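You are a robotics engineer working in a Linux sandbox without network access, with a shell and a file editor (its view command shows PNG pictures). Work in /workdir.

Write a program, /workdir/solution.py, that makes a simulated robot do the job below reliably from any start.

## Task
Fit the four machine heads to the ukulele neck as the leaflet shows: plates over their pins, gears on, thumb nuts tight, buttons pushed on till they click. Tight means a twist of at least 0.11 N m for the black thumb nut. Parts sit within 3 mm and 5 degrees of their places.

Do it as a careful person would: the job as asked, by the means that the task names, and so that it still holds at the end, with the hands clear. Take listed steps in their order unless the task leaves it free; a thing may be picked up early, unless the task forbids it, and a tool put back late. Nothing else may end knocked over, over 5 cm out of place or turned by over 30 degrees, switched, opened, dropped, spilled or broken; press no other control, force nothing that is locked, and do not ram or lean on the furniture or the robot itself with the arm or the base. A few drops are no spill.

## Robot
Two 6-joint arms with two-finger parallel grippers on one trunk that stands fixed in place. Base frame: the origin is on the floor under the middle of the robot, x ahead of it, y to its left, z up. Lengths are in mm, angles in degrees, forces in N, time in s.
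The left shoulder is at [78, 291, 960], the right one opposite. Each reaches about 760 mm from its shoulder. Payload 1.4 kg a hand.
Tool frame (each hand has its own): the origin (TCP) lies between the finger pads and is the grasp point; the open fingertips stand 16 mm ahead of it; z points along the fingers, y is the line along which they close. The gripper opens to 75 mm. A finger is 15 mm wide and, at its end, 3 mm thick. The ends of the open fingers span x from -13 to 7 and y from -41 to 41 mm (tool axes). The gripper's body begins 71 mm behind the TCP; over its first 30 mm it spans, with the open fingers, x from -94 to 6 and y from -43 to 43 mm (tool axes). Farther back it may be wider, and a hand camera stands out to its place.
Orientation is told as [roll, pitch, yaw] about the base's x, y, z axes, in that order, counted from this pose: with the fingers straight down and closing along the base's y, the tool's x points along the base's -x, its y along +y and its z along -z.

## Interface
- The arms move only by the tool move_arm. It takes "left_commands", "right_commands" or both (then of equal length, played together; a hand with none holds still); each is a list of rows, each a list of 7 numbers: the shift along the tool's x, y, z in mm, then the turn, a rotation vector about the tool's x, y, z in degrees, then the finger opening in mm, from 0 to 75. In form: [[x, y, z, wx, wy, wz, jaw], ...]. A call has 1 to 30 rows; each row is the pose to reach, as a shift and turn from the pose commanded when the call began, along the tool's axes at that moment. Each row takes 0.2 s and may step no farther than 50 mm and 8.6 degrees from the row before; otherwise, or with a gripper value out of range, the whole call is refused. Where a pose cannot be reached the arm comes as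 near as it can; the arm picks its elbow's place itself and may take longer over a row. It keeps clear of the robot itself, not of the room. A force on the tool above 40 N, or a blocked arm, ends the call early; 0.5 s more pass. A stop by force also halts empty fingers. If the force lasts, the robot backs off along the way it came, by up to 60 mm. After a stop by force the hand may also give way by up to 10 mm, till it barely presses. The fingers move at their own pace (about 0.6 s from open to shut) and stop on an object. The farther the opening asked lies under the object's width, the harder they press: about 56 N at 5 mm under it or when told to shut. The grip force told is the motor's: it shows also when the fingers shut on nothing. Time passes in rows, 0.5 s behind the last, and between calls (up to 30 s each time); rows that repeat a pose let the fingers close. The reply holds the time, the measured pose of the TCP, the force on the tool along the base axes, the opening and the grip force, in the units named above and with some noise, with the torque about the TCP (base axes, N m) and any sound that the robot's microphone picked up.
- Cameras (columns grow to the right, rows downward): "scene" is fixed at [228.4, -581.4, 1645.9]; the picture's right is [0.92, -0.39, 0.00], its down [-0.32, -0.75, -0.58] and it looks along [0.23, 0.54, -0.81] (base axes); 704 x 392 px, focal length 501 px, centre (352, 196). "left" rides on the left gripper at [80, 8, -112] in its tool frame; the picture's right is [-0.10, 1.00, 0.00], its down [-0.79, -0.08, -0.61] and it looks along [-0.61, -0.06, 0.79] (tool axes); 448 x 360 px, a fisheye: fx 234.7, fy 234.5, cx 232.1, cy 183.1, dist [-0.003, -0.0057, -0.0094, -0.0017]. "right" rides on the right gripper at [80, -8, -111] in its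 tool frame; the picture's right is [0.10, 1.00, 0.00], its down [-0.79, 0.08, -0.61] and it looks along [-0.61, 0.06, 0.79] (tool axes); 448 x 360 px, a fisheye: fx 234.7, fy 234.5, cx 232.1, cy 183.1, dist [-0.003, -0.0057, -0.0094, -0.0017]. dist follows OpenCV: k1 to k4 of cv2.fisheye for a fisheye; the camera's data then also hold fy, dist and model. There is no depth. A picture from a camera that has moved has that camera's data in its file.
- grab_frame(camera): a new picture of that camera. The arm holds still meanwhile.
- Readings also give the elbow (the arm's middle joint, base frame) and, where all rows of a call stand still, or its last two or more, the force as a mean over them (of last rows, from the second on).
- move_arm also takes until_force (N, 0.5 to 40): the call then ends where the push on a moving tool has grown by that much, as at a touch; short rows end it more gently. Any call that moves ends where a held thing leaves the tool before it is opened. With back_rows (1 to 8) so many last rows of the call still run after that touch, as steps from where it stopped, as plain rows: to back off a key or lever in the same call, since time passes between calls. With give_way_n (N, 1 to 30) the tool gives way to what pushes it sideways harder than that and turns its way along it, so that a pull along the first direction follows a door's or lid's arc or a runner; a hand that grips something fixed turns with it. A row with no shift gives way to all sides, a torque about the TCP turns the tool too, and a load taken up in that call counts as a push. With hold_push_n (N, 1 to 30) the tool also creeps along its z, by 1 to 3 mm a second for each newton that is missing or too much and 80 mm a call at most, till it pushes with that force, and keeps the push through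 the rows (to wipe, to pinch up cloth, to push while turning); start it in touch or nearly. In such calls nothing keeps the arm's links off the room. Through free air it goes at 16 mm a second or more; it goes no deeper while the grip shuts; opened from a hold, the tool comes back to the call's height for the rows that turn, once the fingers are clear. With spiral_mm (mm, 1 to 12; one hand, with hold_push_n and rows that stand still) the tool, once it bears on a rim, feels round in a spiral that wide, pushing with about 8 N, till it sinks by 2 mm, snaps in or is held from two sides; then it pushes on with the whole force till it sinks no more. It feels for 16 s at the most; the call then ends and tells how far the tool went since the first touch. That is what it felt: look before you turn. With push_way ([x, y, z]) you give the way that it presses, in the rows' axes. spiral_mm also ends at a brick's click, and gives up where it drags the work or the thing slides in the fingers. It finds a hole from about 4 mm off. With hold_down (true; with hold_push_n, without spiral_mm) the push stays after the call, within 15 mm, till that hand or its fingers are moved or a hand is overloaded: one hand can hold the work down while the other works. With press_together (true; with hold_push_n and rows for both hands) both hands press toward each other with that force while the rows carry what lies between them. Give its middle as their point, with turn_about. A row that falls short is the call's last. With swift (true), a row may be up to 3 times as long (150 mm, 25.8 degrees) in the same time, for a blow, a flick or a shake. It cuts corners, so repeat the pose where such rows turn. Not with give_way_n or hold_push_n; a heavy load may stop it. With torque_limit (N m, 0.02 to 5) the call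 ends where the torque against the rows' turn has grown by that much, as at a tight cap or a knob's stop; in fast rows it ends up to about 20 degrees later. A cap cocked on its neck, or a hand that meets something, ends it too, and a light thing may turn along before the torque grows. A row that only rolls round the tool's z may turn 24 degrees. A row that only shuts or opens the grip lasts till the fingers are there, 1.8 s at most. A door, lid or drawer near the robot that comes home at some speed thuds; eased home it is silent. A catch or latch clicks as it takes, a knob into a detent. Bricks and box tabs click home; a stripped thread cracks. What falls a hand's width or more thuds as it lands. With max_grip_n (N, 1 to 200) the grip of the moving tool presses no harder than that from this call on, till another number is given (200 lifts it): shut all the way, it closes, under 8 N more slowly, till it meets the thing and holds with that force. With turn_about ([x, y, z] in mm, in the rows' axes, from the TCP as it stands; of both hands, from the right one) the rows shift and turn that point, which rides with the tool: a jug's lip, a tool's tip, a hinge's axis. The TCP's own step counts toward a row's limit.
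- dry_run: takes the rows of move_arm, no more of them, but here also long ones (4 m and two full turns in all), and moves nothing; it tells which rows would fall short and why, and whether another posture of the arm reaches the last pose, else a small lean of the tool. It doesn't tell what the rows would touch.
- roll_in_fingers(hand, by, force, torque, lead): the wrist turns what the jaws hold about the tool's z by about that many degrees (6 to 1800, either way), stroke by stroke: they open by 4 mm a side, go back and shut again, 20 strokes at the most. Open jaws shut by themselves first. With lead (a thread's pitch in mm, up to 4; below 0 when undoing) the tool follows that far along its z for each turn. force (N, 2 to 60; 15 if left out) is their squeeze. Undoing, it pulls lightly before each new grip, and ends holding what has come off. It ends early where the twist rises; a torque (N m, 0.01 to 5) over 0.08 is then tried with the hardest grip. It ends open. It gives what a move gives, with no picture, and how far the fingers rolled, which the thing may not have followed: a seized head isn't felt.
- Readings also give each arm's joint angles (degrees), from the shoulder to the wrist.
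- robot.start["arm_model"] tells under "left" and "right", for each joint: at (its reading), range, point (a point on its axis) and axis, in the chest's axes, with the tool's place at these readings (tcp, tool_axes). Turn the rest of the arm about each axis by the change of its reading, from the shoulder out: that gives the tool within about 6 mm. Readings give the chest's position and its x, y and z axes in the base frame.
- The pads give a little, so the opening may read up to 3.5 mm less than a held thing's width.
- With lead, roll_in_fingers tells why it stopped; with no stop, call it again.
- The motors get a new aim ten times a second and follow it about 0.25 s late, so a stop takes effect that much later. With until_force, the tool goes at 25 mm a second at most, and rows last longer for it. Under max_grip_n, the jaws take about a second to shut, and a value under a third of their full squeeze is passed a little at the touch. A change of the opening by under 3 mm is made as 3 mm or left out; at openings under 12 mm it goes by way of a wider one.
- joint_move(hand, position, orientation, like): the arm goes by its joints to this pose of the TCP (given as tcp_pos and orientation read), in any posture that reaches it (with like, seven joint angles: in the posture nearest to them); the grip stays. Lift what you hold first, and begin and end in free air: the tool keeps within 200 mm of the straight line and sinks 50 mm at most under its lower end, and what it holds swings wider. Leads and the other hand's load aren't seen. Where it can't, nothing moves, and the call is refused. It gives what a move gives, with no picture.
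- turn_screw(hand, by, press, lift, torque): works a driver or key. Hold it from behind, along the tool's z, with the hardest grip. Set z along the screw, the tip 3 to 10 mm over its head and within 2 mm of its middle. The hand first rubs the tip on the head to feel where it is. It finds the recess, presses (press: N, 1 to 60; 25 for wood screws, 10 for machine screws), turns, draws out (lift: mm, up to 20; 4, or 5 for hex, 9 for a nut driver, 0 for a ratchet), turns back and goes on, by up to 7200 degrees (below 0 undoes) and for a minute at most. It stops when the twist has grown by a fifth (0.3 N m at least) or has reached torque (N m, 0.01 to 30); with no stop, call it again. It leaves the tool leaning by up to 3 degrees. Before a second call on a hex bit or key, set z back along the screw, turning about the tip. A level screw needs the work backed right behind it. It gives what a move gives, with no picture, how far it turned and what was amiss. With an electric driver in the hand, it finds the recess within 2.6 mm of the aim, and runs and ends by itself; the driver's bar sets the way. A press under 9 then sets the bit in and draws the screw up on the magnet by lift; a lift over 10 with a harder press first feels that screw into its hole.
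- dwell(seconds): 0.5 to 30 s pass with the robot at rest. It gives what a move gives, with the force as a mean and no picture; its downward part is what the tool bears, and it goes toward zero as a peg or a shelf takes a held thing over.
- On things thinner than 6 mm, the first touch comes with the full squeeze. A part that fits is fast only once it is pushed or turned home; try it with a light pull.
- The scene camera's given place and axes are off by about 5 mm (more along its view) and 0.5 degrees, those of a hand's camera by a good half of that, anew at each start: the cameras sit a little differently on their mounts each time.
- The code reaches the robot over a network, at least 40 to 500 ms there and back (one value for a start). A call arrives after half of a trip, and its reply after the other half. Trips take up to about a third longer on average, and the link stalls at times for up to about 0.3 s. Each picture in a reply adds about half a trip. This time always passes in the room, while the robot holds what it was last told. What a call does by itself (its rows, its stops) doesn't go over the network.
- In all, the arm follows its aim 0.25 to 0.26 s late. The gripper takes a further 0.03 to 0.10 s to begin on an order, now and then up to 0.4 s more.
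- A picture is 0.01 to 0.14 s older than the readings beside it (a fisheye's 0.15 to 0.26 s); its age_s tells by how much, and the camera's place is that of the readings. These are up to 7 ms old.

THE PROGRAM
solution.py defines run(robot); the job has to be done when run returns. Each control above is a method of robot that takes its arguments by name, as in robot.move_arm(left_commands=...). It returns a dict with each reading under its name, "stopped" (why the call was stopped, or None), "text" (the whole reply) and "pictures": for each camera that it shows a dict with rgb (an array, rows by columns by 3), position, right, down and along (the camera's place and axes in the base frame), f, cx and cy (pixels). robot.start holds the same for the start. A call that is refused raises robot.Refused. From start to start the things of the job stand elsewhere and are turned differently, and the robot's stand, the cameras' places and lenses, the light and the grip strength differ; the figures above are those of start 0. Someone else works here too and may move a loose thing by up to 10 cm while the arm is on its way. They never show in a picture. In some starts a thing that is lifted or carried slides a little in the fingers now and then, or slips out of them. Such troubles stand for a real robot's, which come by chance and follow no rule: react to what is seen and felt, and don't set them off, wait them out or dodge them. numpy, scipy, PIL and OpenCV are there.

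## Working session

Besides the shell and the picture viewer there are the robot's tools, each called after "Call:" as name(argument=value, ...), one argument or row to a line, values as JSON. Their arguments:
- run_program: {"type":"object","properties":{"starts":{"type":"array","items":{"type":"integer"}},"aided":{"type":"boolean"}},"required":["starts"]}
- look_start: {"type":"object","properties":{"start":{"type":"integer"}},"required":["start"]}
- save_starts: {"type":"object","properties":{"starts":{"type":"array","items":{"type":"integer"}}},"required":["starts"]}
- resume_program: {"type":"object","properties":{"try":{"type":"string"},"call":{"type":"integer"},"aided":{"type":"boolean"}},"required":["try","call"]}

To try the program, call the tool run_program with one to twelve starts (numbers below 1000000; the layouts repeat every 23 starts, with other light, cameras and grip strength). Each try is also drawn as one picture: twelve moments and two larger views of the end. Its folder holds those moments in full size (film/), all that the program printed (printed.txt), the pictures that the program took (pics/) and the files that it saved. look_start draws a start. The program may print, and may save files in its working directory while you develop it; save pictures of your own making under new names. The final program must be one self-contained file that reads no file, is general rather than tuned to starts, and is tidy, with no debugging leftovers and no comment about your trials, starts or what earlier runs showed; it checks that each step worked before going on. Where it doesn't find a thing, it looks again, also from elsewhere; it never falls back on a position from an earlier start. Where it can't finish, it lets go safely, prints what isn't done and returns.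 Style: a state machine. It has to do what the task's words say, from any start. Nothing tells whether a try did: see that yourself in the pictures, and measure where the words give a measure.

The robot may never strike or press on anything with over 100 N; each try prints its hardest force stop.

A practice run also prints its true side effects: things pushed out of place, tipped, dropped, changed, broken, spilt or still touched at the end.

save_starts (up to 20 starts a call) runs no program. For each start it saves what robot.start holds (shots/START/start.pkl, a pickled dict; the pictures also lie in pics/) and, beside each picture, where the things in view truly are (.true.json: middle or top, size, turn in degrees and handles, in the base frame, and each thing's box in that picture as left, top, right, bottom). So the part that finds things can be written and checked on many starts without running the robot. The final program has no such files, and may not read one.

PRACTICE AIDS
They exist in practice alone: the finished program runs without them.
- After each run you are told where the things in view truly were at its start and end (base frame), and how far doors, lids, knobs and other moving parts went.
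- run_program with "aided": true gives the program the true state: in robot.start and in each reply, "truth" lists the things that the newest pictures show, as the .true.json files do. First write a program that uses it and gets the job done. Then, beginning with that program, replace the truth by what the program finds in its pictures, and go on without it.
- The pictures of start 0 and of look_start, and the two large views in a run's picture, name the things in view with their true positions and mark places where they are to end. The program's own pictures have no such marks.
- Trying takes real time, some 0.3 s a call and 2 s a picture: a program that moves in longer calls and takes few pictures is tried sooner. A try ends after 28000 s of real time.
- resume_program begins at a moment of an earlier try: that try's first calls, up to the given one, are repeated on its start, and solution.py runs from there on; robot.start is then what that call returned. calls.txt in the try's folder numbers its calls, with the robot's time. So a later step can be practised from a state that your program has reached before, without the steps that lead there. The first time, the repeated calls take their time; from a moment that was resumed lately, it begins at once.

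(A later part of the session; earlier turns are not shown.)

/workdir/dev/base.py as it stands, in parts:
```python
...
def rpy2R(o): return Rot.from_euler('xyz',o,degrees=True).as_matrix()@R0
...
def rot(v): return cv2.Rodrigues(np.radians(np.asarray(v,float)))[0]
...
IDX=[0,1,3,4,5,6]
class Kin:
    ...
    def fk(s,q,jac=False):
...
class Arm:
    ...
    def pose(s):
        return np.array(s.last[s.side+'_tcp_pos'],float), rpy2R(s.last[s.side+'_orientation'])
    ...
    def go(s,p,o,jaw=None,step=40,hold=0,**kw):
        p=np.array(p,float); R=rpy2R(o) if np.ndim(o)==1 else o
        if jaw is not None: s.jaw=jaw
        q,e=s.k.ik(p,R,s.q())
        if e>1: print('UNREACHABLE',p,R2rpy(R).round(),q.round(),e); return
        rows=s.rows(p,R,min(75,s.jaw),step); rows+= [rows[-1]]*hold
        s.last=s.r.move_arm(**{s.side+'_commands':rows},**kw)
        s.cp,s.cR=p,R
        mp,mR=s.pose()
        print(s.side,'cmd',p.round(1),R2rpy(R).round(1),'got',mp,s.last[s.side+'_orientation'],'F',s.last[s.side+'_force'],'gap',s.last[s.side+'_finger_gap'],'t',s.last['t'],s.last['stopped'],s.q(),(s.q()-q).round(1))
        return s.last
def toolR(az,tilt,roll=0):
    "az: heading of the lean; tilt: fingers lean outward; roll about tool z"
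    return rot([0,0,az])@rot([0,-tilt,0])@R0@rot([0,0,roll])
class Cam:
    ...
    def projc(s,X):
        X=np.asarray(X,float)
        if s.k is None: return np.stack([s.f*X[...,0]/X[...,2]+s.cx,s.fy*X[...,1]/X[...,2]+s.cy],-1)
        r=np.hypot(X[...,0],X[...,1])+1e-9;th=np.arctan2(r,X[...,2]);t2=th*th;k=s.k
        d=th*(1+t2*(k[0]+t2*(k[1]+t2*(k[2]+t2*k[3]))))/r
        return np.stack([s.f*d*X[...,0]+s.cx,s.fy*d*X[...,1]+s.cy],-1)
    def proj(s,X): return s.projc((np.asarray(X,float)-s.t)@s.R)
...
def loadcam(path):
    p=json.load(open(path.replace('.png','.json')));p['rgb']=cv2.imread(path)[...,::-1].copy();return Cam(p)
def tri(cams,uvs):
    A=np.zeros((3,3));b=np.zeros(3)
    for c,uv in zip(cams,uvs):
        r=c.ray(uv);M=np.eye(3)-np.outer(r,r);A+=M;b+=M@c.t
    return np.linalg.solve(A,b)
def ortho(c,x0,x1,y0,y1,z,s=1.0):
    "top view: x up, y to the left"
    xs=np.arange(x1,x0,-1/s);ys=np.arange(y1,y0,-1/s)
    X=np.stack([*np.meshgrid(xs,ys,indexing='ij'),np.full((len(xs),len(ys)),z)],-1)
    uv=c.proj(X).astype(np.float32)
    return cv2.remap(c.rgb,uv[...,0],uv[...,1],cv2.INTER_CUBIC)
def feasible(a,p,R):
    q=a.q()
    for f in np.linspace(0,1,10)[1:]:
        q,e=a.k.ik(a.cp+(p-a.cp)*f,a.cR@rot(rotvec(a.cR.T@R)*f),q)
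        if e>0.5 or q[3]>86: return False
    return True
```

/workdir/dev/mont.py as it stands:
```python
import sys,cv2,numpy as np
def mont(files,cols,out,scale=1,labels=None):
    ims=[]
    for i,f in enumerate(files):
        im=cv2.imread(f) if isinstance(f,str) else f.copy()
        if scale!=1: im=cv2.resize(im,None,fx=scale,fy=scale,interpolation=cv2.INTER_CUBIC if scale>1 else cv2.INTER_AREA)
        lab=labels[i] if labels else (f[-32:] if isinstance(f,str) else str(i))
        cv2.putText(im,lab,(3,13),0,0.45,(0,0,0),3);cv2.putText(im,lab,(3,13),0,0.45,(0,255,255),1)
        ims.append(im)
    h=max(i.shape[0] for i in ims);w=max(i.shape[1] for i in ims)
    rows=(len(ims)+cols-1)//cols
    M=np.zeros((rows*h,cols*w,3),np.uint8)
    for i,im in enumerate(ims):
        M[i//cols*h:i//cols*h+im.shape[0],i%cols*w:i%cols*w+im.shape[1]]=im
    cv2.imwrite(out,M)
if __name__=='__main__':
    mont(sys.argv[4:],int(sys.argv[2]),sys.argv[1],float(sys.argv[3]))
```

View /workdir/out/m.png

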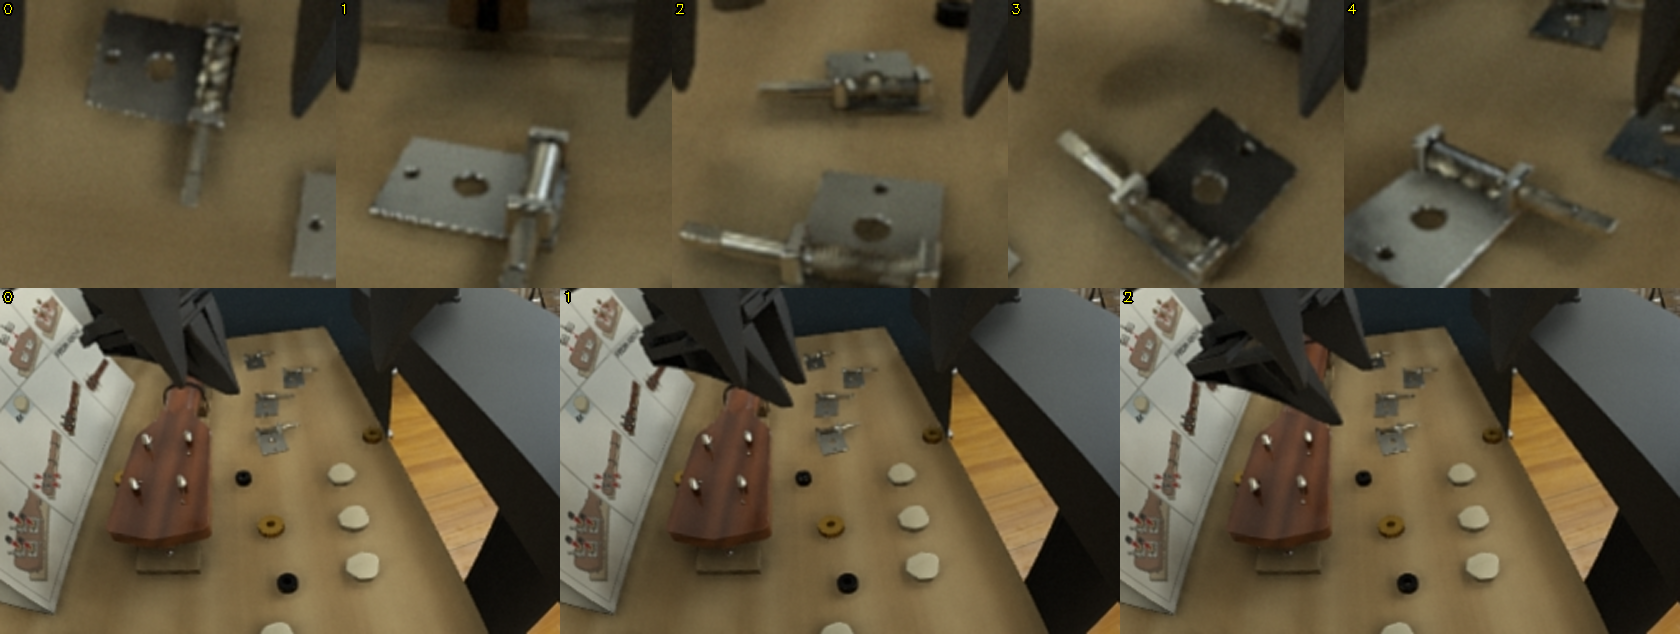

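```bash
cd /workdir; python3 - <<'E'
import sys;sys.path.insert(0,'dev')
from base import *
for s in list(range(23))+[37,41]:
    o=f'{s:2d}'
    for side in ('left','right'):
        c=loadcam(f'shots/{s}/pics/000_{side}.png');g=cv2.cvtColor(c.rgb,cv2.COLOR_RGB2GRAY).astype(np.float32)
        def gm(sig):
            b=cv2.GaussianBlur(g,(0,0),sig);return np.hypot(cv2.Sobel(b,5,1,0),cv2.Sobel(b,5,0,1))[150:260,100:340]
        a,b=gm(.5),gm(2);m=b>np.percentile(b,97)
        nz=np.median(abs(g-cv2.GaussianBlur(g,(0,0),1.5))[300:350,180:280])
        o+=f' | {side[0]} {np.percentile(a[m],80)/np.percentile(b[m],80):.2f} nz {nz:.2f} f {c.f} {c.cx} {c.cy} {np.median(c.rgb[100:200,100:340].reshape(-1,3),0)}'
    print(o)
E
```

```text
 0 | l 1.72 nz 0.78 f 234.7 232.1 183.1 [147. 128.  84.] | r 1.84 nz 0.92 f 234.7 232.1 183.1 [178. 150.  98.]
 1 | l 1.76 nz 1.48 f 234.7 232.1 183.1 [104.  85.  58.] | r 1.75 nz 1.19 f 234.7 232.1 183.1 [133. 109.  75.]
 2 | l 1.93 nz 0.96 f 234.7 232.1 183.1 [138. 104.  61.] | r 2.10 nz 1.00 f 234.7 232.1 183.1 [121.5  95.   62. ]
 3 | l 1.79 nz 0.70 f 234.7 232.1 183.1 [131. 106.  68.] | r 2.21 nz 1.49 f 234.7 232.1 183.1 [145. 117.  80.]
 4 | l 1.98 nz 1.36 f 234.7 232.1 183.1 [111.  88.  57.] | r 1.81 nz 1.04 f 234.7 232.1 183.1 [135. 102.  68.]
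 5 | l 2.06 nz 1.61 f 234.7 232.1 183.1 [135. 108.  69.] | r 2.37 nz 0.81 f 234.7 232.1 183.1 [130. 109.  69.]
 6 | l 1.69 nz 0.75 f 234.7 232.1 183.1 [121.  94.  56.] | r 1.95 nz 1.39 f 234.7 232.1 183.1 [159. 117.  78.]
 7 | l 1.81 nz 1.20 f 234.7 232.1 183.1 [150. 120.  76.] | r 1.78 nz 0.87 f 234.7 232.1 183.1 [118.  98.  68.]
 8 | l 2.01 nz 1.39 f 234.7 232.1 183.1 [154. 115.  68.] | r 2.02 nz 0.76 f 234.7 232.1 183.1 [116.  81.  47.]
 9 | l 1.98 nz 0.91 f 234.7 232.1 183.1 [123.  99.  67.] | r 1.97 nz 1.44 f 234.7 232.1 183.1 [156. 123.  79.]
10 | l 1.82 nz 0.92 f 234.7 232.1 183.1 [157. 126.  80.] | r 2.29 nz 0.86 f 234.7 232.1 183.1 [135. 104.  70.]
11 | l 2.04 nz 1.52 f 234.7 232.1 183.1 [133. 108.  68.] | r 1.94 nz 1.11 f 234.7 232.1 183.1 [131. 101.  63.]
12 | l 2.00 nz 0.92 f 234.7 232.1 183.1 [140. 112.  73.] | r 2.03 nz 0.81 f 234.7 232.1 183.1 [157. 134.  91.]
13 | l 1.94 nz 1.55 f 234.7 232.1 183.1 [126. 107.  71.] | r 2.16 nz 0.93 f 234.7 232.1 183.1 [107.  82.  53.]
14 | l 1.92 nz 1.35 f 234.7 232.1 183.1 [156. 105.  52.] | r 1.72 nz 1.07 f 234.7 232.1 183.1 [105.  79.  48.]
15 | l 2.05 nz 0.84 f 234.7 232.1 183.1 [161. 133.  83.] | r 2.05 nz 1.74 f 234.7 232.1 183.1 [203. 161. 100.]
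16 | l 2.31 nz 0.78 f 234.7 232.1 183.1 [136. 111.  70.] | r 2.19 nz 1.07 f 234.7 232.1 183.1 [109.  80.  55.]
17 | l 1.92 nz 1.21 f 234.7 232.1 183.1 [183. 150.  96.] | r 1.83 nz 1.48 f 234.7 232.1 183.1 [206. 163. 108.]
18 | l 2.03 nz 0.82 f 234.7 232.1 183.1 [141. 109.  68.] | r 2.05 nz 0.88 f 234.7 232.1 183.1 [119.  80.  36.]
19 | l 1.98 nz 0.68 f 234.7 232.1 183.1 [117.  99.  64.] | r 1.80 nz 0.89 f 234.7 232.1 183.1 [124. 109.  75.]
20 | l 1.79 nz 1.03 f 234.7 232.1 183.1 [114.  82.  53.] | r 1.86 nz 0.72 f 234.7 232.1 183.1 [121.  98.  63.]
21 | l 2.05 nz 1.03 f 234.7 232.1 183.1 [185. 153. 100.] | r 2.13 nz 1.06 f 234.7 232.1 183.1 [141. 120.  81.]
22 | l 2.06 nz 1.00 f 234.7 232.1 183.1 [110.  93.  66.] | r 2.00 nz 1.34 f 234.7 232.1 183.1 [146. 120.  79.]
37 | l 1.74 nz 0.86 f 234.7 232.1 183.1 [154. 101.  52.] | r 1.89 nz 1.49 f 234.7 232.1 183.1 [128.  97.  65.]
41 | l 2.17 nz 1.48 f 234.7 232.1 183.1 [134. 105.  69.] | r 2.21 nz 1.09 f 234.7 232.1 183.1 [121.  85.  46.]
```

```bash
cd /workdir; python3 - <<'E'
s=open('dev/base.py').read()
s=s.replace("        s.cp,s.cR=p,R\n","        s.cp,s.cR=p,R\n        if any('out of reach' in k for k in s.last) or s.last['stopped']:\n            s.cp,s.cR=s.pose(); print('SHORT',[v for k,v in s.last.items() if 'out of reach' in k],s.last['stopped'])\n")
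s=s.replace("        print(s.side,'cmd'","        if VERBOSE: print(s.side,'cmd'").replace("IDX=[","VERBOSE=False\nIDX=[")
open('dev/base.py','w').write(s)
E
cat dev/base.py > solution.py; cat >> solution.py <<'E'
def run(robot):
    R=Arm(robot,'right'); L=Arm(robot,'left')
    log=[]
    def g(a,tag):
        r=robot.grab_frame(camera=a.side); log.append(dict(tag=tag,last={k:v for k,v in a.last.items() if k!='truth'},pic=r['pictures'][a.side],truth=r.get('truth'),side=a.side))
    def go(a,p,Rr,tag=None,**kw):
        p=np.array(p,float)
        if not feasible(a,p,Rr): print('skip',p,tag); return
        a.go(p,Rr,hold=1,**kw)
        if tag: g(a,tag)
    go(L,[280,400,980],toolR(0,0))
    go(R,[350,-150,900],toolR(0,0))
    H=np.array([452,-20,780.])
    for az,tilt,ahead,z in [(0,15,15,870),(0,20,25,830),(0,35,30,830),(30,35,45,825),(60,35,55,825),(60,15,40,825),(90,10,45,825),(90,30,60,825),(100,45,75,825),(120,20,50,825),(120,0,50,835),(90,0,40,825),(45,10,30,825),(0,15,20,830),(-45,10,30,830),(-70,0,50,830),(-70,20,65,825),(-60,35,65,825),(-30,30,40,825),(0,15,0,880)]:
        d=rot([0,0,az])[:,0]
        go(R,[*(H+d*ahead)[:2],z],toolR(az,tilt),('neck',az,tilt))
    for nm,P in (('plate',[363,-50,740]),('button',[299,-19,740])):
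        go(R,[P[0]+10,P[1],850],toolR(20,0))
        for az,tilt,ahead,z in [(20,0,15,775),(20,-20,0,770),(20,-35,-5,770),(20,0,15,775),(60,25,30,770),(90,30,30,770),(90,45,30,770),(90,0,20,775),(120,0,20,775),(150,0,20,775),(150,20,25,775),(150,35,30,775),(150,0,20,775),(90,0,20,775),(20,0,20,775),(-45,20,30,775),(-60,0,20,775),(20,0,10,850)]:
            d=rot([0,0,az])[:,0]
            go(R,[*(P+d*ahead)[:2],z],toolR(az,tilt),(nm,az,tilt))
    go(R,[350,-20,880],toolR(0,0),jaw=0); g(R,'shut')
    go(L,[350,220,980],toolR(-45,30))
    go(L,[350,110,1010],toolR(-90,60)); g(L,'fing'); 
    go(R,[350,-20,880],toolR(0,0),jaw=30); g(L,'fing');g(R,'30')
    go(R,[350,-20,880],toolR(90,0),jaw=30); g(L,'fing')
    go(R,[350,-20,880],toolR(90,0),jaw=75); g(L,'fing');g(R,'75')
    go(R,[350,-20,880],toolR(45,0),jaw=75); g(L,'fing')
    pickle.dump((robot.start,log),open('log.pkl','wb'))
    go(L,[350,220,980],toolR(-45,30))
    go(R,[350,-100,800],toolR(0,0),jaw=75)
    for z in (760,800,860,920):
      for az,tilt in ((0,0),(90,0),(0,30)):
        go(R,[350,-100,z+20],toolR(az,tilt))
        rows=R.rows(np.array([120,-100,z+20.]),R.cR,75,step=8)
        r=robot.dry_run(right_commands=rows)
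        print(z+20,az,tilt,len(rows),r['text'][:260])
    print(r)
E
```

```text
(no output)
```

Call:
run_program(
  starts=[16],
)

```text
start 16: the program ran to its end; ended at 199 s after 149 calls; force stops 0; side effects: none; picture: runs/009_start16/film.png
truly, at the start (base frame, mm): machine head middle [363.0, -50.0, 746.0], turned -76.0 degrees; brass gear middle [251.0, -148.0, 744.0], turned -23.0 degrees; machine head middle [326.0, -129.0, 746.0], turned -92.0 degrees; brass gear middle [362.0, 30.0, 744.0], turned 28.0 degrees; machine head middle [269.0, -256.0, 746.0], turned -70.0 degrees; machine head middle [323.0, -339.0, 746.0], turned -66.0 degrees; brass gear middle [314.0, 179.0, 744.0], turned -84.0 degrees; black thumb nut middle [520.0, 162.0, 745.0], turned -112.0 degrees; tuning button middle [264.0, 141.0, 744.0], turned -50.0 degrees; black thumb nut middle [387.0, 144.0, 745.0], turned -149.0 degrees; tuning button middle [246.0, 82.0, 744.0], turned -130.0 degrees; black thumb nut middle [387.0, -232.0, 745.0], turned -15.0 degrees; tuning button middle [299.0, -19.0, 744.0], turned -92.0 degrees; black thumb nut middle [320.0, 100.0, 745.0], turned 127.0 degrees; tuning button middle [277.0, -73.0, 744.0], turned -84.0 degrees; lamp jewel middle [302.0, 230.0, 751.0], turned -90.0 degrees
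truly, at the end (base frame, mm): machine head middle [363.0, -50.0, 746.0], turned -76.0 degrees; brass gear middle [251.0, -148.0, 744.0], turned -23.0 degrees; machine head middle [326.0, -129.0, 746.0], turned -92.0 degrees; brass gear middle [362.0, 30.0, 744.0], turned 28.0 degrees; machine head middle [269.0, -256.0, 746.0], turned -70.0 degrees; brass gear middle [671.0, 148.0, 744.0], turned -24.0 degrees; machine head middle [323.0, -339.0, 746.0], turned -66.0 degrees; brass gear middle [314.0, 179.0, 744.0], turned -84.0 degrees; black thumb nut middle [520.0, 162.0, 745.0], turned -112.0 degrees; tuning button middle [264.0, 141.0, 744.0], turned -50.0 degrees; black thumb nut middle [387.0, 144.0, 745.0], turned -149.0 degrees; tuning button middle [246.0, 82.0, 744.0], turned -130.0 degrees; black thumb nut middle [387.0, -232.0, 745.0], turned -15.0 degrees; tuning button middle [299.0, -19.0, 744.0], turned -92.0 degrees; black thumb nut middle [320.0, 100.0, 745.0], turned 127.0 degrees; tuning button middle [277.0, -73.0, 744.0], turned -84.0 degrees
skip [452.  20. 825.] ('neck', 90, 0)
skip [358.3015369  -51.71010072 770.        ] ('plate', 20, -35)
skip [337.01923789 -35.         775.        ] ('plate', 150, 35)
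skip [294.3015369  -20.71010072 770.        ] ('button', 20, -35)
SHORT ['row 11 (row 11: the arm would meet the other arm; short by 0.0 mm and 8.0 degrees)'] None
SHORT ['row 1 (row 1: the arm would meet the other arm; short by 1.0 mm and 5.0 degrees)'] None
780 0 0 29 right hand would fall short: row 23, 24, 25, 26, 27, 28, 29 (row 23: the arm would meet the robot's body; short by 4.0 mm and 0.0 degrees; no clear posture reaches the last pose from here)
780 90 0 29 right hand would fall short: row 16, 17, 18, 19, 20, 21, 22, 23, 24, 25, 26, 27, 28, 29 (row 16: the arm would meet the robot's body; short by 5.0 mm and 0.0 degrees; no clear posture reaches the last pose from here)
780 0 30 29 right hand would fall short: row 5, 6, 7, 8, 9, 10, 11, 12, 13, 14, 15, 16, 17, 18, 19, 20, 21, 22, 23, 24, 25, 26, 27, 28, 29 (row 5: the arm would meet the robot's body; short by 4.0 mm and 0.0 degrees; no clear posture reaches the last pose from here)
820 0 0 29 right hand would fall short: row 23, 24, 25, 26, 27, 28, 29 (row 23: the arm would meet the robot's body; short by 4.0 mm and 0.0 degrees; no clear posture reaches the last pose from here)
820 90 0 29 right hand would fall short: row 17, 18, 19, 20, 21, 22, 23, 24, 25, 26, 27, 28, 29 (row 17: the arm would meet the robot's body; short by 5.0 mm and 0.0 degrees; no clear posture reaches the last pose from here)
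820 0 30 29 right hand would fall short: row 21, 22, 23, 24, 25, 26, 27, 28, 29 (row 21: the arm would meet the robot's body; short by 10.0 mm and 0.0 degrees; no clear posture reaches the last pose from here)
880 0 0 29 every row is in reach
880 90 0 29 every row is in reach
880 0 30 29 every row is in reach
940 0 0 29 every row is in reach
940 90 0 29 every row is in reach
940 0 30 29 every row is in reach
{'stopped': None, 'text': 'every row is in reach', 'every row is in reach': '', 'pictures': {}}
```

```bash
cd /workdir; python3 - <<'E'
import sys;sys.path.insert(0,'dev')
from base import *
from mont import mont
start,log=pickle.load(open('runs/009_start16/log.pkl','rb'))
print([(i,l['tag']) for i,l in enumerate(log)])
f=lambda nm,keys:[l['pic']['rgb'][75:185,170:290,::-1][::-1,::-1] for l in log if l['tag'][0]==nm and l['tag'][1:] in keys]
mont(f('plate',[(20,-20),(90,45),(150,0),(60,25),(-45,20)])+f('button',[(20,-20),(90,45),(150,0),(150,20),(150,35)]),5,'out/m1.png',2.6)
a=cv2.imread('out/m1.png')
ims=[l['pic']['rgb'][0:200,100:360,::-1][::-1,::-1] for l in log if l['tag']=='fing']
mont([ims[i] for i in (0,2,3)],3,'out/m2.png',2)
b=cv2.imread('out/m2.png')
w=min(a.shape[1],b.shape[1])
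cv2.imwrite('out/m.png',np.vstack([a[:,:w],b[:,:w]]))
E
```

```text
[(0, ('neck', 0, 15)), (1, ('neck', 0, 20)), (2, ('neck', 0, 35)), (3, ('neck', 30, 35)), (4, ('neck', 60, 35)), (5, ('neck', 60, 15)), (6, ('neck', 90, 10)), (7, ('neck', 90, 30)), (8, ('neck', 100, 45)), (9, ('neck', 120, 20)), (10, ('neck', 120, 0)), (11, ('neck', 45, 10)), (12, ('neck', 0, 15)), (13, ('neck', -45, 10)), (14, ('neck', -70, 0)), (15, ('neck', -70, 20)), (16, ('neck', -60, 35)), (17, ('neck', -30, 30)), (18, ('neck', 0, 15)), (19, ('plate', 20, 0)), (20, ('plate', 20, -20)), (21, ('plate', 20, 0)), (22, ('plate', 60, 25)), (23, ('plate', 90, 30)), (24, ('plate', 90, 45)), (25, ('plate', 90, 0)), (26, ('plate', 120, 0)), (27, ('plate', 150, 0)), (28, ('plate', 150, 20)), (29, ('plate', 150, 0)), (30, ('plate', 90, 0)), (31, ('plate', 20, 0)), (32, ('plate', -45, 20)), (33, ('plate', -60, 0)), (34, ('plate', 20, 0)), (35, ('button', 20, 0)), (36, ('button', 20, -20)), (37, ('button', 20, 0)), (38, ('button', 60, 25)), (39, ('button', 90, 30)), (40, ('button', 90, 45)), (41, ('button', 90, 0)), (42, ('button', 120, 0)), (43, ('button', 150, 0)), (44, ('button', 150, 20)), (45, ('button', 150, 35)), (46, ('button', 150, 0)), (47, ('button', 90, 0)), (48, ('button', 20, 0)), (49, ('button', -45, 20)), (50, ('button', -60, 0)), (51, ('button', 20, 0)), (52, 'shut'), (53, 'fing'), (54, 'fing'), (55, '30'), (56, 'fing'), (57, 'fing'), (58, '75'), (59, 'fing')]
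```

View /workdir/out/m.png

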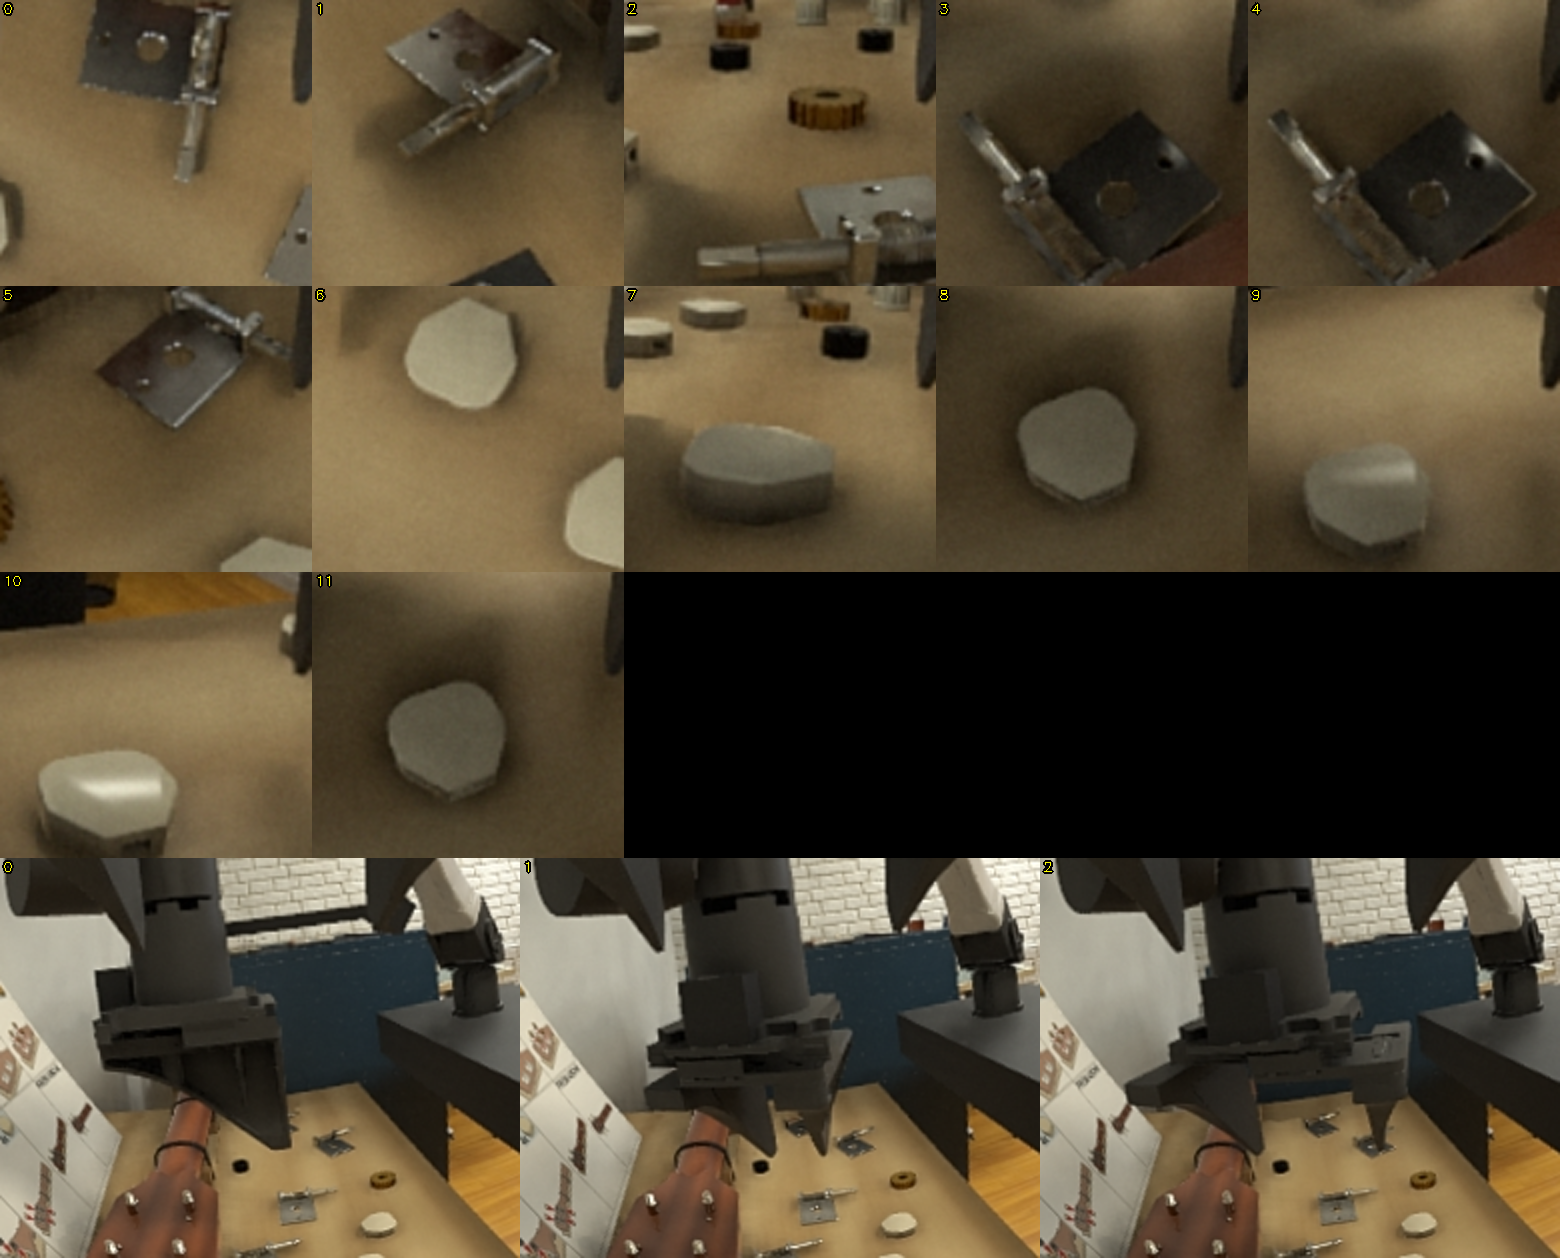

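```bash
cd /workdir; cat > dev/cal.py <<'E'
import sys;sys.path.insert(0,'dev')
from base import *
from mont import mont
from scipy.optimize import least_squares
np.set_printoptions(suppress=True,precision=2,linewidth=170)
def blobs(rgb):
    f=cv2.GaussianBlur(rgb.astype(np.float32),(0,0),0.7)+4
    bg=cv2.medianBlur(rgb,71).astype(np.float32)+4
    l=np.log(f/bg)
    out={}
    for n,m in (('black thumb nut',l[...,0]<-0.7),('tuning button',(l[...,2]-l[...,0]>0.18)&(l[...,0]>-0.7)),('brass gear',(l[...,2]-l[...,0]<-0.3)&(l[...,1]-l[...,0]>-0.2))):
        m=cv2.morphologyEx(m.astype(np.uint8),cv2.MORPH_CLOSE,np.ones((3,3)))
        cs,_=cv2.findContours(m,cv2.RETR_EXTERNAL,cv2.CHAIN_APPROX_NONE)
        o=[]
        for c in cs:
            a=cv2.contourArea(c);h=cv2.convexHull(c)
            if a>30 and a/cv2.contourArea(h)>0.85:
                M=cv2.moments(h);o.append((M['m10']/M['m00'],M['m01']/M['m00'],M['m00']))
        out[n]=np.array(o).reshape(-1,3)
    return out
def truth(s):
    th={}
    for c in ['scene','left','right']:
        for t in json.load(open(f'shots/{s}/pics/000_{c}.true.json'))['things']: th[(t['name'],tuple(t['centre']))]=t
    return th
def calibrate(run,s,side='right'):
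    start,log=pickle.load(open(f'runs/{run}/log.pkl','rb'))
    k=Kin(start,side)
    TT=[t for t in truth(s) if t[0] in ('black thumb nut','tuning button','brass gear')]
    V=[]
    for l in [dict(pic=start['pictures'][side],last=start,side=side)]+log:
        if l['side']!=side: V.append(None);continue
        c=Cam(l['pic'])
        p=np.array(l['last'][side+'_tcp_pos']);R=rpy2R(l['last'][side+'_orientation']);q=np.array(l['last'][side+'_joint angles'])[IDX]
        V.append((c,blobs(c.rgb),p,R,q,k.fk(q,True)))
    def pose(x,v):
        c,B,p,R,q,(p0,R0_,J,P)=v
        tc=R.T@(c.t-p);Rc=R.T@c.R
        dq=x[6:12].copy();dq[1:4]+=x[12:15]*J[2,1:4]/5
        p1,R1=k.fk(q+dq)
        p=p+p1-p0+x[15:18];R=R1@R0_.T@R
        Rt=R@rot(x[:3]);pt=p+R@x[3:6]
        return pt+Rt@tc,Rt@Rc
    sig=np.array([1,1,1,4,4,4,2,2,2,3,3,3,.5,.5,.5,4,4,4])
    x=np.zeros(18)
    for gate in (-1,14,9,6,5):
        D=[]
        if gate<0:
            T=[t for t in json.load(open(f'shots/{s}/pics/000_{side}.true.json'))['things'] if 'box' in t and t['name']!='machine head']
            D=[(V[0],np.array([t['centre'] for t in T]),np.array([[(t['box'][0]+t['box'][2]-1)/2,(t['box'][1]+t['box'][3]-1)/2] for t in T]))]
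        else:
          for v in V:
            if v is None: continue
            t,R=pose(x,v);X=[];U=[]
            for nm,P in TT:
                uv=v[0].projc((np.array(P)-t)@R);b=v[1][nm];dist=np.linalg.norm(P-t)
                if not len(b) or dist>430:continue
                d=np.linalg.norm(b[:,:2]-uv,axis=1);i=d.argmin()
                ex=np.pi*({'bl':9,'tu':13,'br':12}[nm[:2]]*235/dist)**2
                if d[i]<gate and .6<b[i,2]/ex<1.5: X.append(P);U.append(b[i,:2])
            if X:D.append((v,np.array(X),np.array(U)))
        def model(y):
            out=[]
            for v,X,U in D:
                t,R=pose(y,v);out.append((v[0].projc((X-t)@R)-U).ravel())
            return np.r_[np.concatenate(out),y/sig]
        r=least_squares(model,x,loss='soft_l1');x=r.x
        print(len(r.fun)//2,r.x,np.median(abs(r.fun)).round(2))
    for l,v in zip(log,V[1:]):
        if v is not None:
            c=Cam(l['pic']);c.t,c.R=pose(x,v);l['cam']=c
    pickle.dump((start,log),open(f'out/{run}.pkl','wb'))
if __name__=='__main__':
    calibrate('009_start16',16);calibrate('008_start19',19)
E
python3 dev/cal.py; cat > dev/t1.py <<'E'
from cal import *
start,log=pickle.load(open('out/009_start16.pkl','rb'))
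for z in range(766,794,3):
    ims=np.array([ortho(log[i]['cam'],400,505,-110,80,z,1).astype(float) for i in (0,5,6,9,10,11,13,14,18)])
    r=(ims[...,0]-ims[...,1])/(ims[...,0]+ims[...,1]+10)
    print(z,np.abs(r-np.median(r,0)).mean().round(4),end='; ')
ims=[ortho(log[i]['cam'],400,505,-110,80,780,4)[...,::-1].copy() for i in (18,10)]
for im in ims:
    for y in range(-100,80,20): cv2.putText(im,str(y),(int((80-y)*4),415),0,.4,(255,255,255));cv2.line(im,(int((80-y)*4),400),(int((80-y)*4),420),(255,255,255))
    for x in range(410,505,20): cv2.putText(im,str(x),(0,int((505-x)*4)),0,.4,(255,255,255));cv2.line(im,(0,int((505-x)*4)),(20,int((505-x)*4)),(255,255,255))
mont(ims,2,'out/m.png')
E
cd /workdir; PYTHONPATH=dev python3 dev/t1.py
```

```text
21 [-0.24 -0.03  0.01 -0.06 -0.7   0.16 -1.02 -0.01 -0.05 -0.56 -0.96 -0.19  0.    0.   -0.    0.05 -0.69 -0.17] 0.08
233 [ 0.36 -0.01  0.14 -1.68 -1.73  0.89  0.05 -1.07  0.51 -0.46 -0.87  0.61 -0.24  0.03 -0.98  1.23 -3.94 -3.33] 0.77
232 [ 0.36 -0.01  0.14 -1.68 -1.74  0.99  0.06 -1.07  0.51 -0.45 -0.88  0.61 -0.25  0.03 -0.98  1.28 -3.95 -3.13] 0.77
227 [ 0.34  0.01  0.13 -1.78 -1.75  1.1   0.03 -1.03  0.44 -0.45 -0.91  0.58 -0.23 -0.01 -0.97  1.08 -4.11 -3.21] 0.78
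221 [ 0.35  0.    0.12 -1.85 -1.79  1.23 -0.   -0.96  0.34 -0.4  -0.94  0.56 -0.19 -0.05 -0.97  0.9  -4.25 -3.33] 0.77
20 [ 0.02  0.13  0.09 -0.29  0.16 -0.9  -0.22 -0.06 -0.59  0.93 -0.06  0.88  0.    0.03  0.    0.29  0.15  0.9 ] 0.16
202 [-0.22 -0.58  0.2   0.9  -2.34 -2.59  0.21 -0.21  0.27  1.46  0.16  1.17 -0.36  0.1  -1.42 10.03 -2.52  0.33] 0.61
221 [-0.26 -0.72  0.22  1.36 -2.39 -1.74  0.32 -0.69  0.59  1.66  0.08  1.16 -0.4   0.15 -1.71 12.2  -2.88 -0.97] 0.66
221 [-0.26 -0.72  0.22  1.36 -2.39 -1.74  0.32 -0.69  0.59  1.66  0.08  1.16 -0.4   0.15 -1.71 12.2  -2.88 -0.97] 0.66
220 [-0.25 -0.73  0.22  1.36 -2.38 -1.7   0.32 -0.71  0.6   1.66  0.06  1.17 -0.41  0.15 -1.7  12.31 -2.91 -0.93] 0.65Traceback (most recent call last):
  File "/workdir/dev/t1.py", line 1, in <module>
    from cal import *
  File "/workdir/dev/cal.py", line 2, in <module>
    from base import *
  File "/workdir/dev/base.py", line 1, in <module>
    import numpy as np, cv2, json, pickle
ModuleNotFoundError: No module named 'cv2'
```

View /workdir/out/m.png

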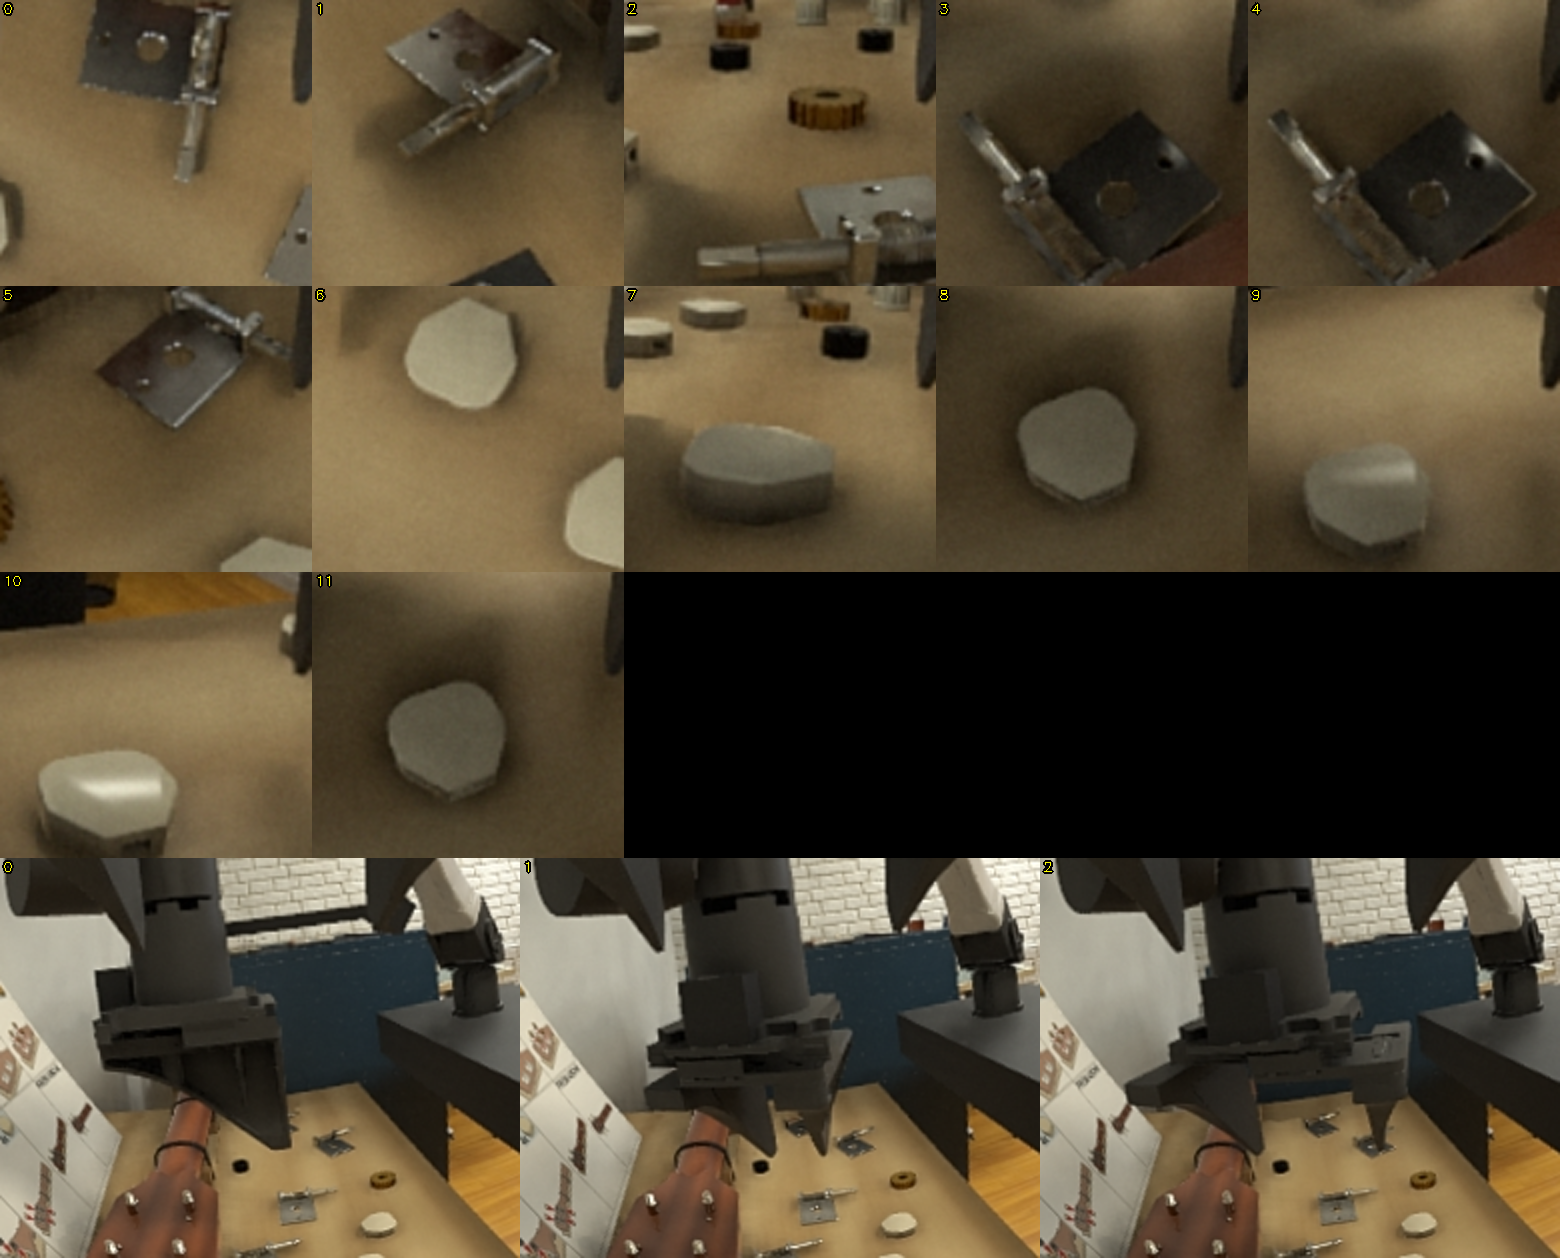

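```bash
cd /workdir; rm out/m.png; python3 dev/t1.py
```

```text
766 0.0537; 769 0.0525; 772 0.051; 775 0.0494; 778 0.0478; 781 0.0463; 784 0.0448; 787 0.0435; 790 0.0427; 793 0.0425; 
```

View /workdir/out/m.png

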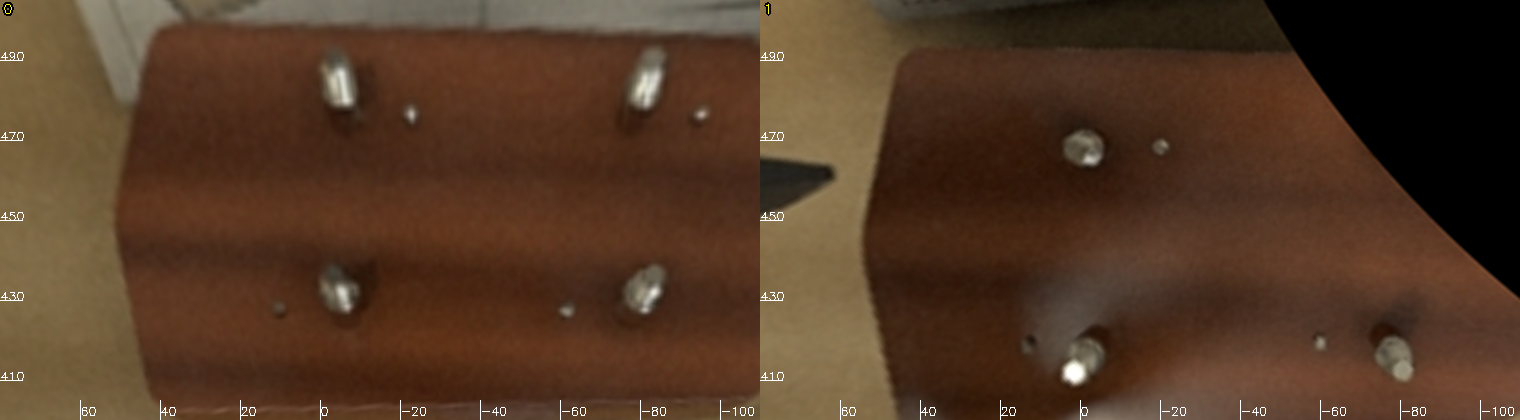

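```bash
cd /workdir; cat > dev/t1.py <<'E'
from cal import *
start,log=pickle.load(open('out/009_start16.pkl','rb'))
a,b=log[18]['cam'],log[10]['cam']
for P,Q in (((475.5,-22.5),(467,-20)),((427,10.5),(418.5,13)),((426.5,-61.5),(418.5,-60))):
    print(tri([a,b],[a.proj([*P,780]),b.proj([*Q,780])]))
im=ortho(log[18]['cam'],390,505,-190,70,795,4)[...,::-1].copy()
for y in range(-180,70,20): cv2.putText(im,str(y),(int((70-y)*4),455),0,.4,(255,255,255));cv2.line(im,(int((70-y)*4),440),(int((70-y)*4),460),(255,255,255))
for x in range(400,505,20): cv2.putText(im,str(x),(0,int((505-x)*4)),0,.4,(255,255,255));cv2.line(im,(0,int((505-x)*4)),(20,int((505-x)*4)),(255,255,255))
cv2.imwrite('out/m.png',im)
E
python3 dev/t1.py
```

```text
[467.43 -22.41 791.81]
[422.27   8.5  791.27]
[421.99 -59.39 790.51]
```

View /workdir/out/m.png

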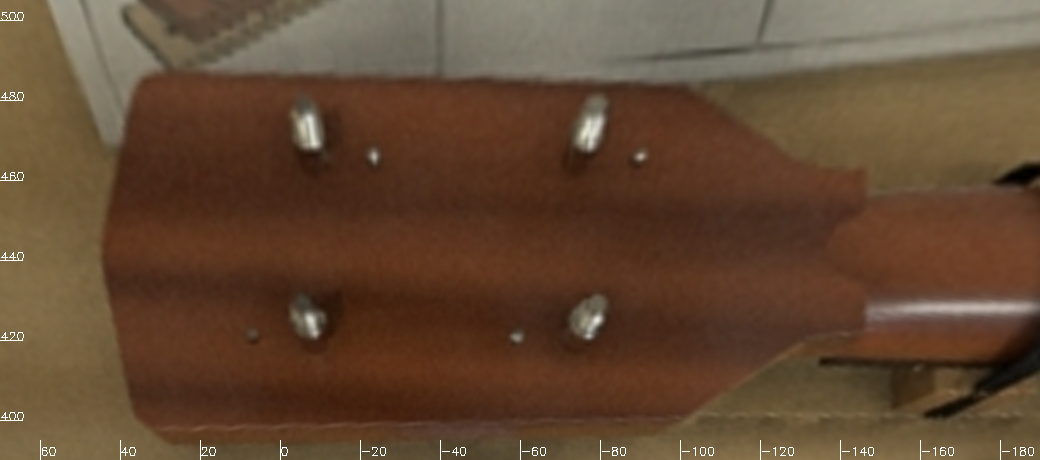

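```bash
cd /workdir; cat > dev/t1.py <<'E'
from cal import *
start,log=pickle.load(open('out/009_start16.pkl','rb'))
def loc(c,P,yaw,z,h=36,s=7):
    g=np.arange(h,-h,-1/s);X,Y=np.meshgrid(g,g,indexing='ij')
    W=np.stack([X,Y,0*X],-1)@rot([0,0,yaw]).T+[P[0],P[1],z]
    uv=c.proj(W).astype(np.float32);im=cv2.remap(c.rgb,uv[...,0],uv[...,1],cv2.INTER_CUBIC)[...,::-1].copy()
    for v in range(-30,31,10):
        if abs(v)>h:continue
        k=int((h-v)*s);cv2.line(im,(k,0),(k,10),(255,255,255));cv2.line(im,(0,k),(10,k),(255,255,255));cv2.putText(im,str(v),(k-8,22),0,.35,(255,255,255));cv2.putText(im,str(v),(12,k+3),0,.35,(255,255,255))
    return im
mont([loc(log[20]['cam'],(363,-50),14,742),loc(log[27]['cam'],(363,-50),14,742),loc(log[36]['cam'],(299,-19),-2,749,21,12)],3,'out/m.png',labels=['','',''])
E
python3 dev/t1.py
```

```text
(no output)
```

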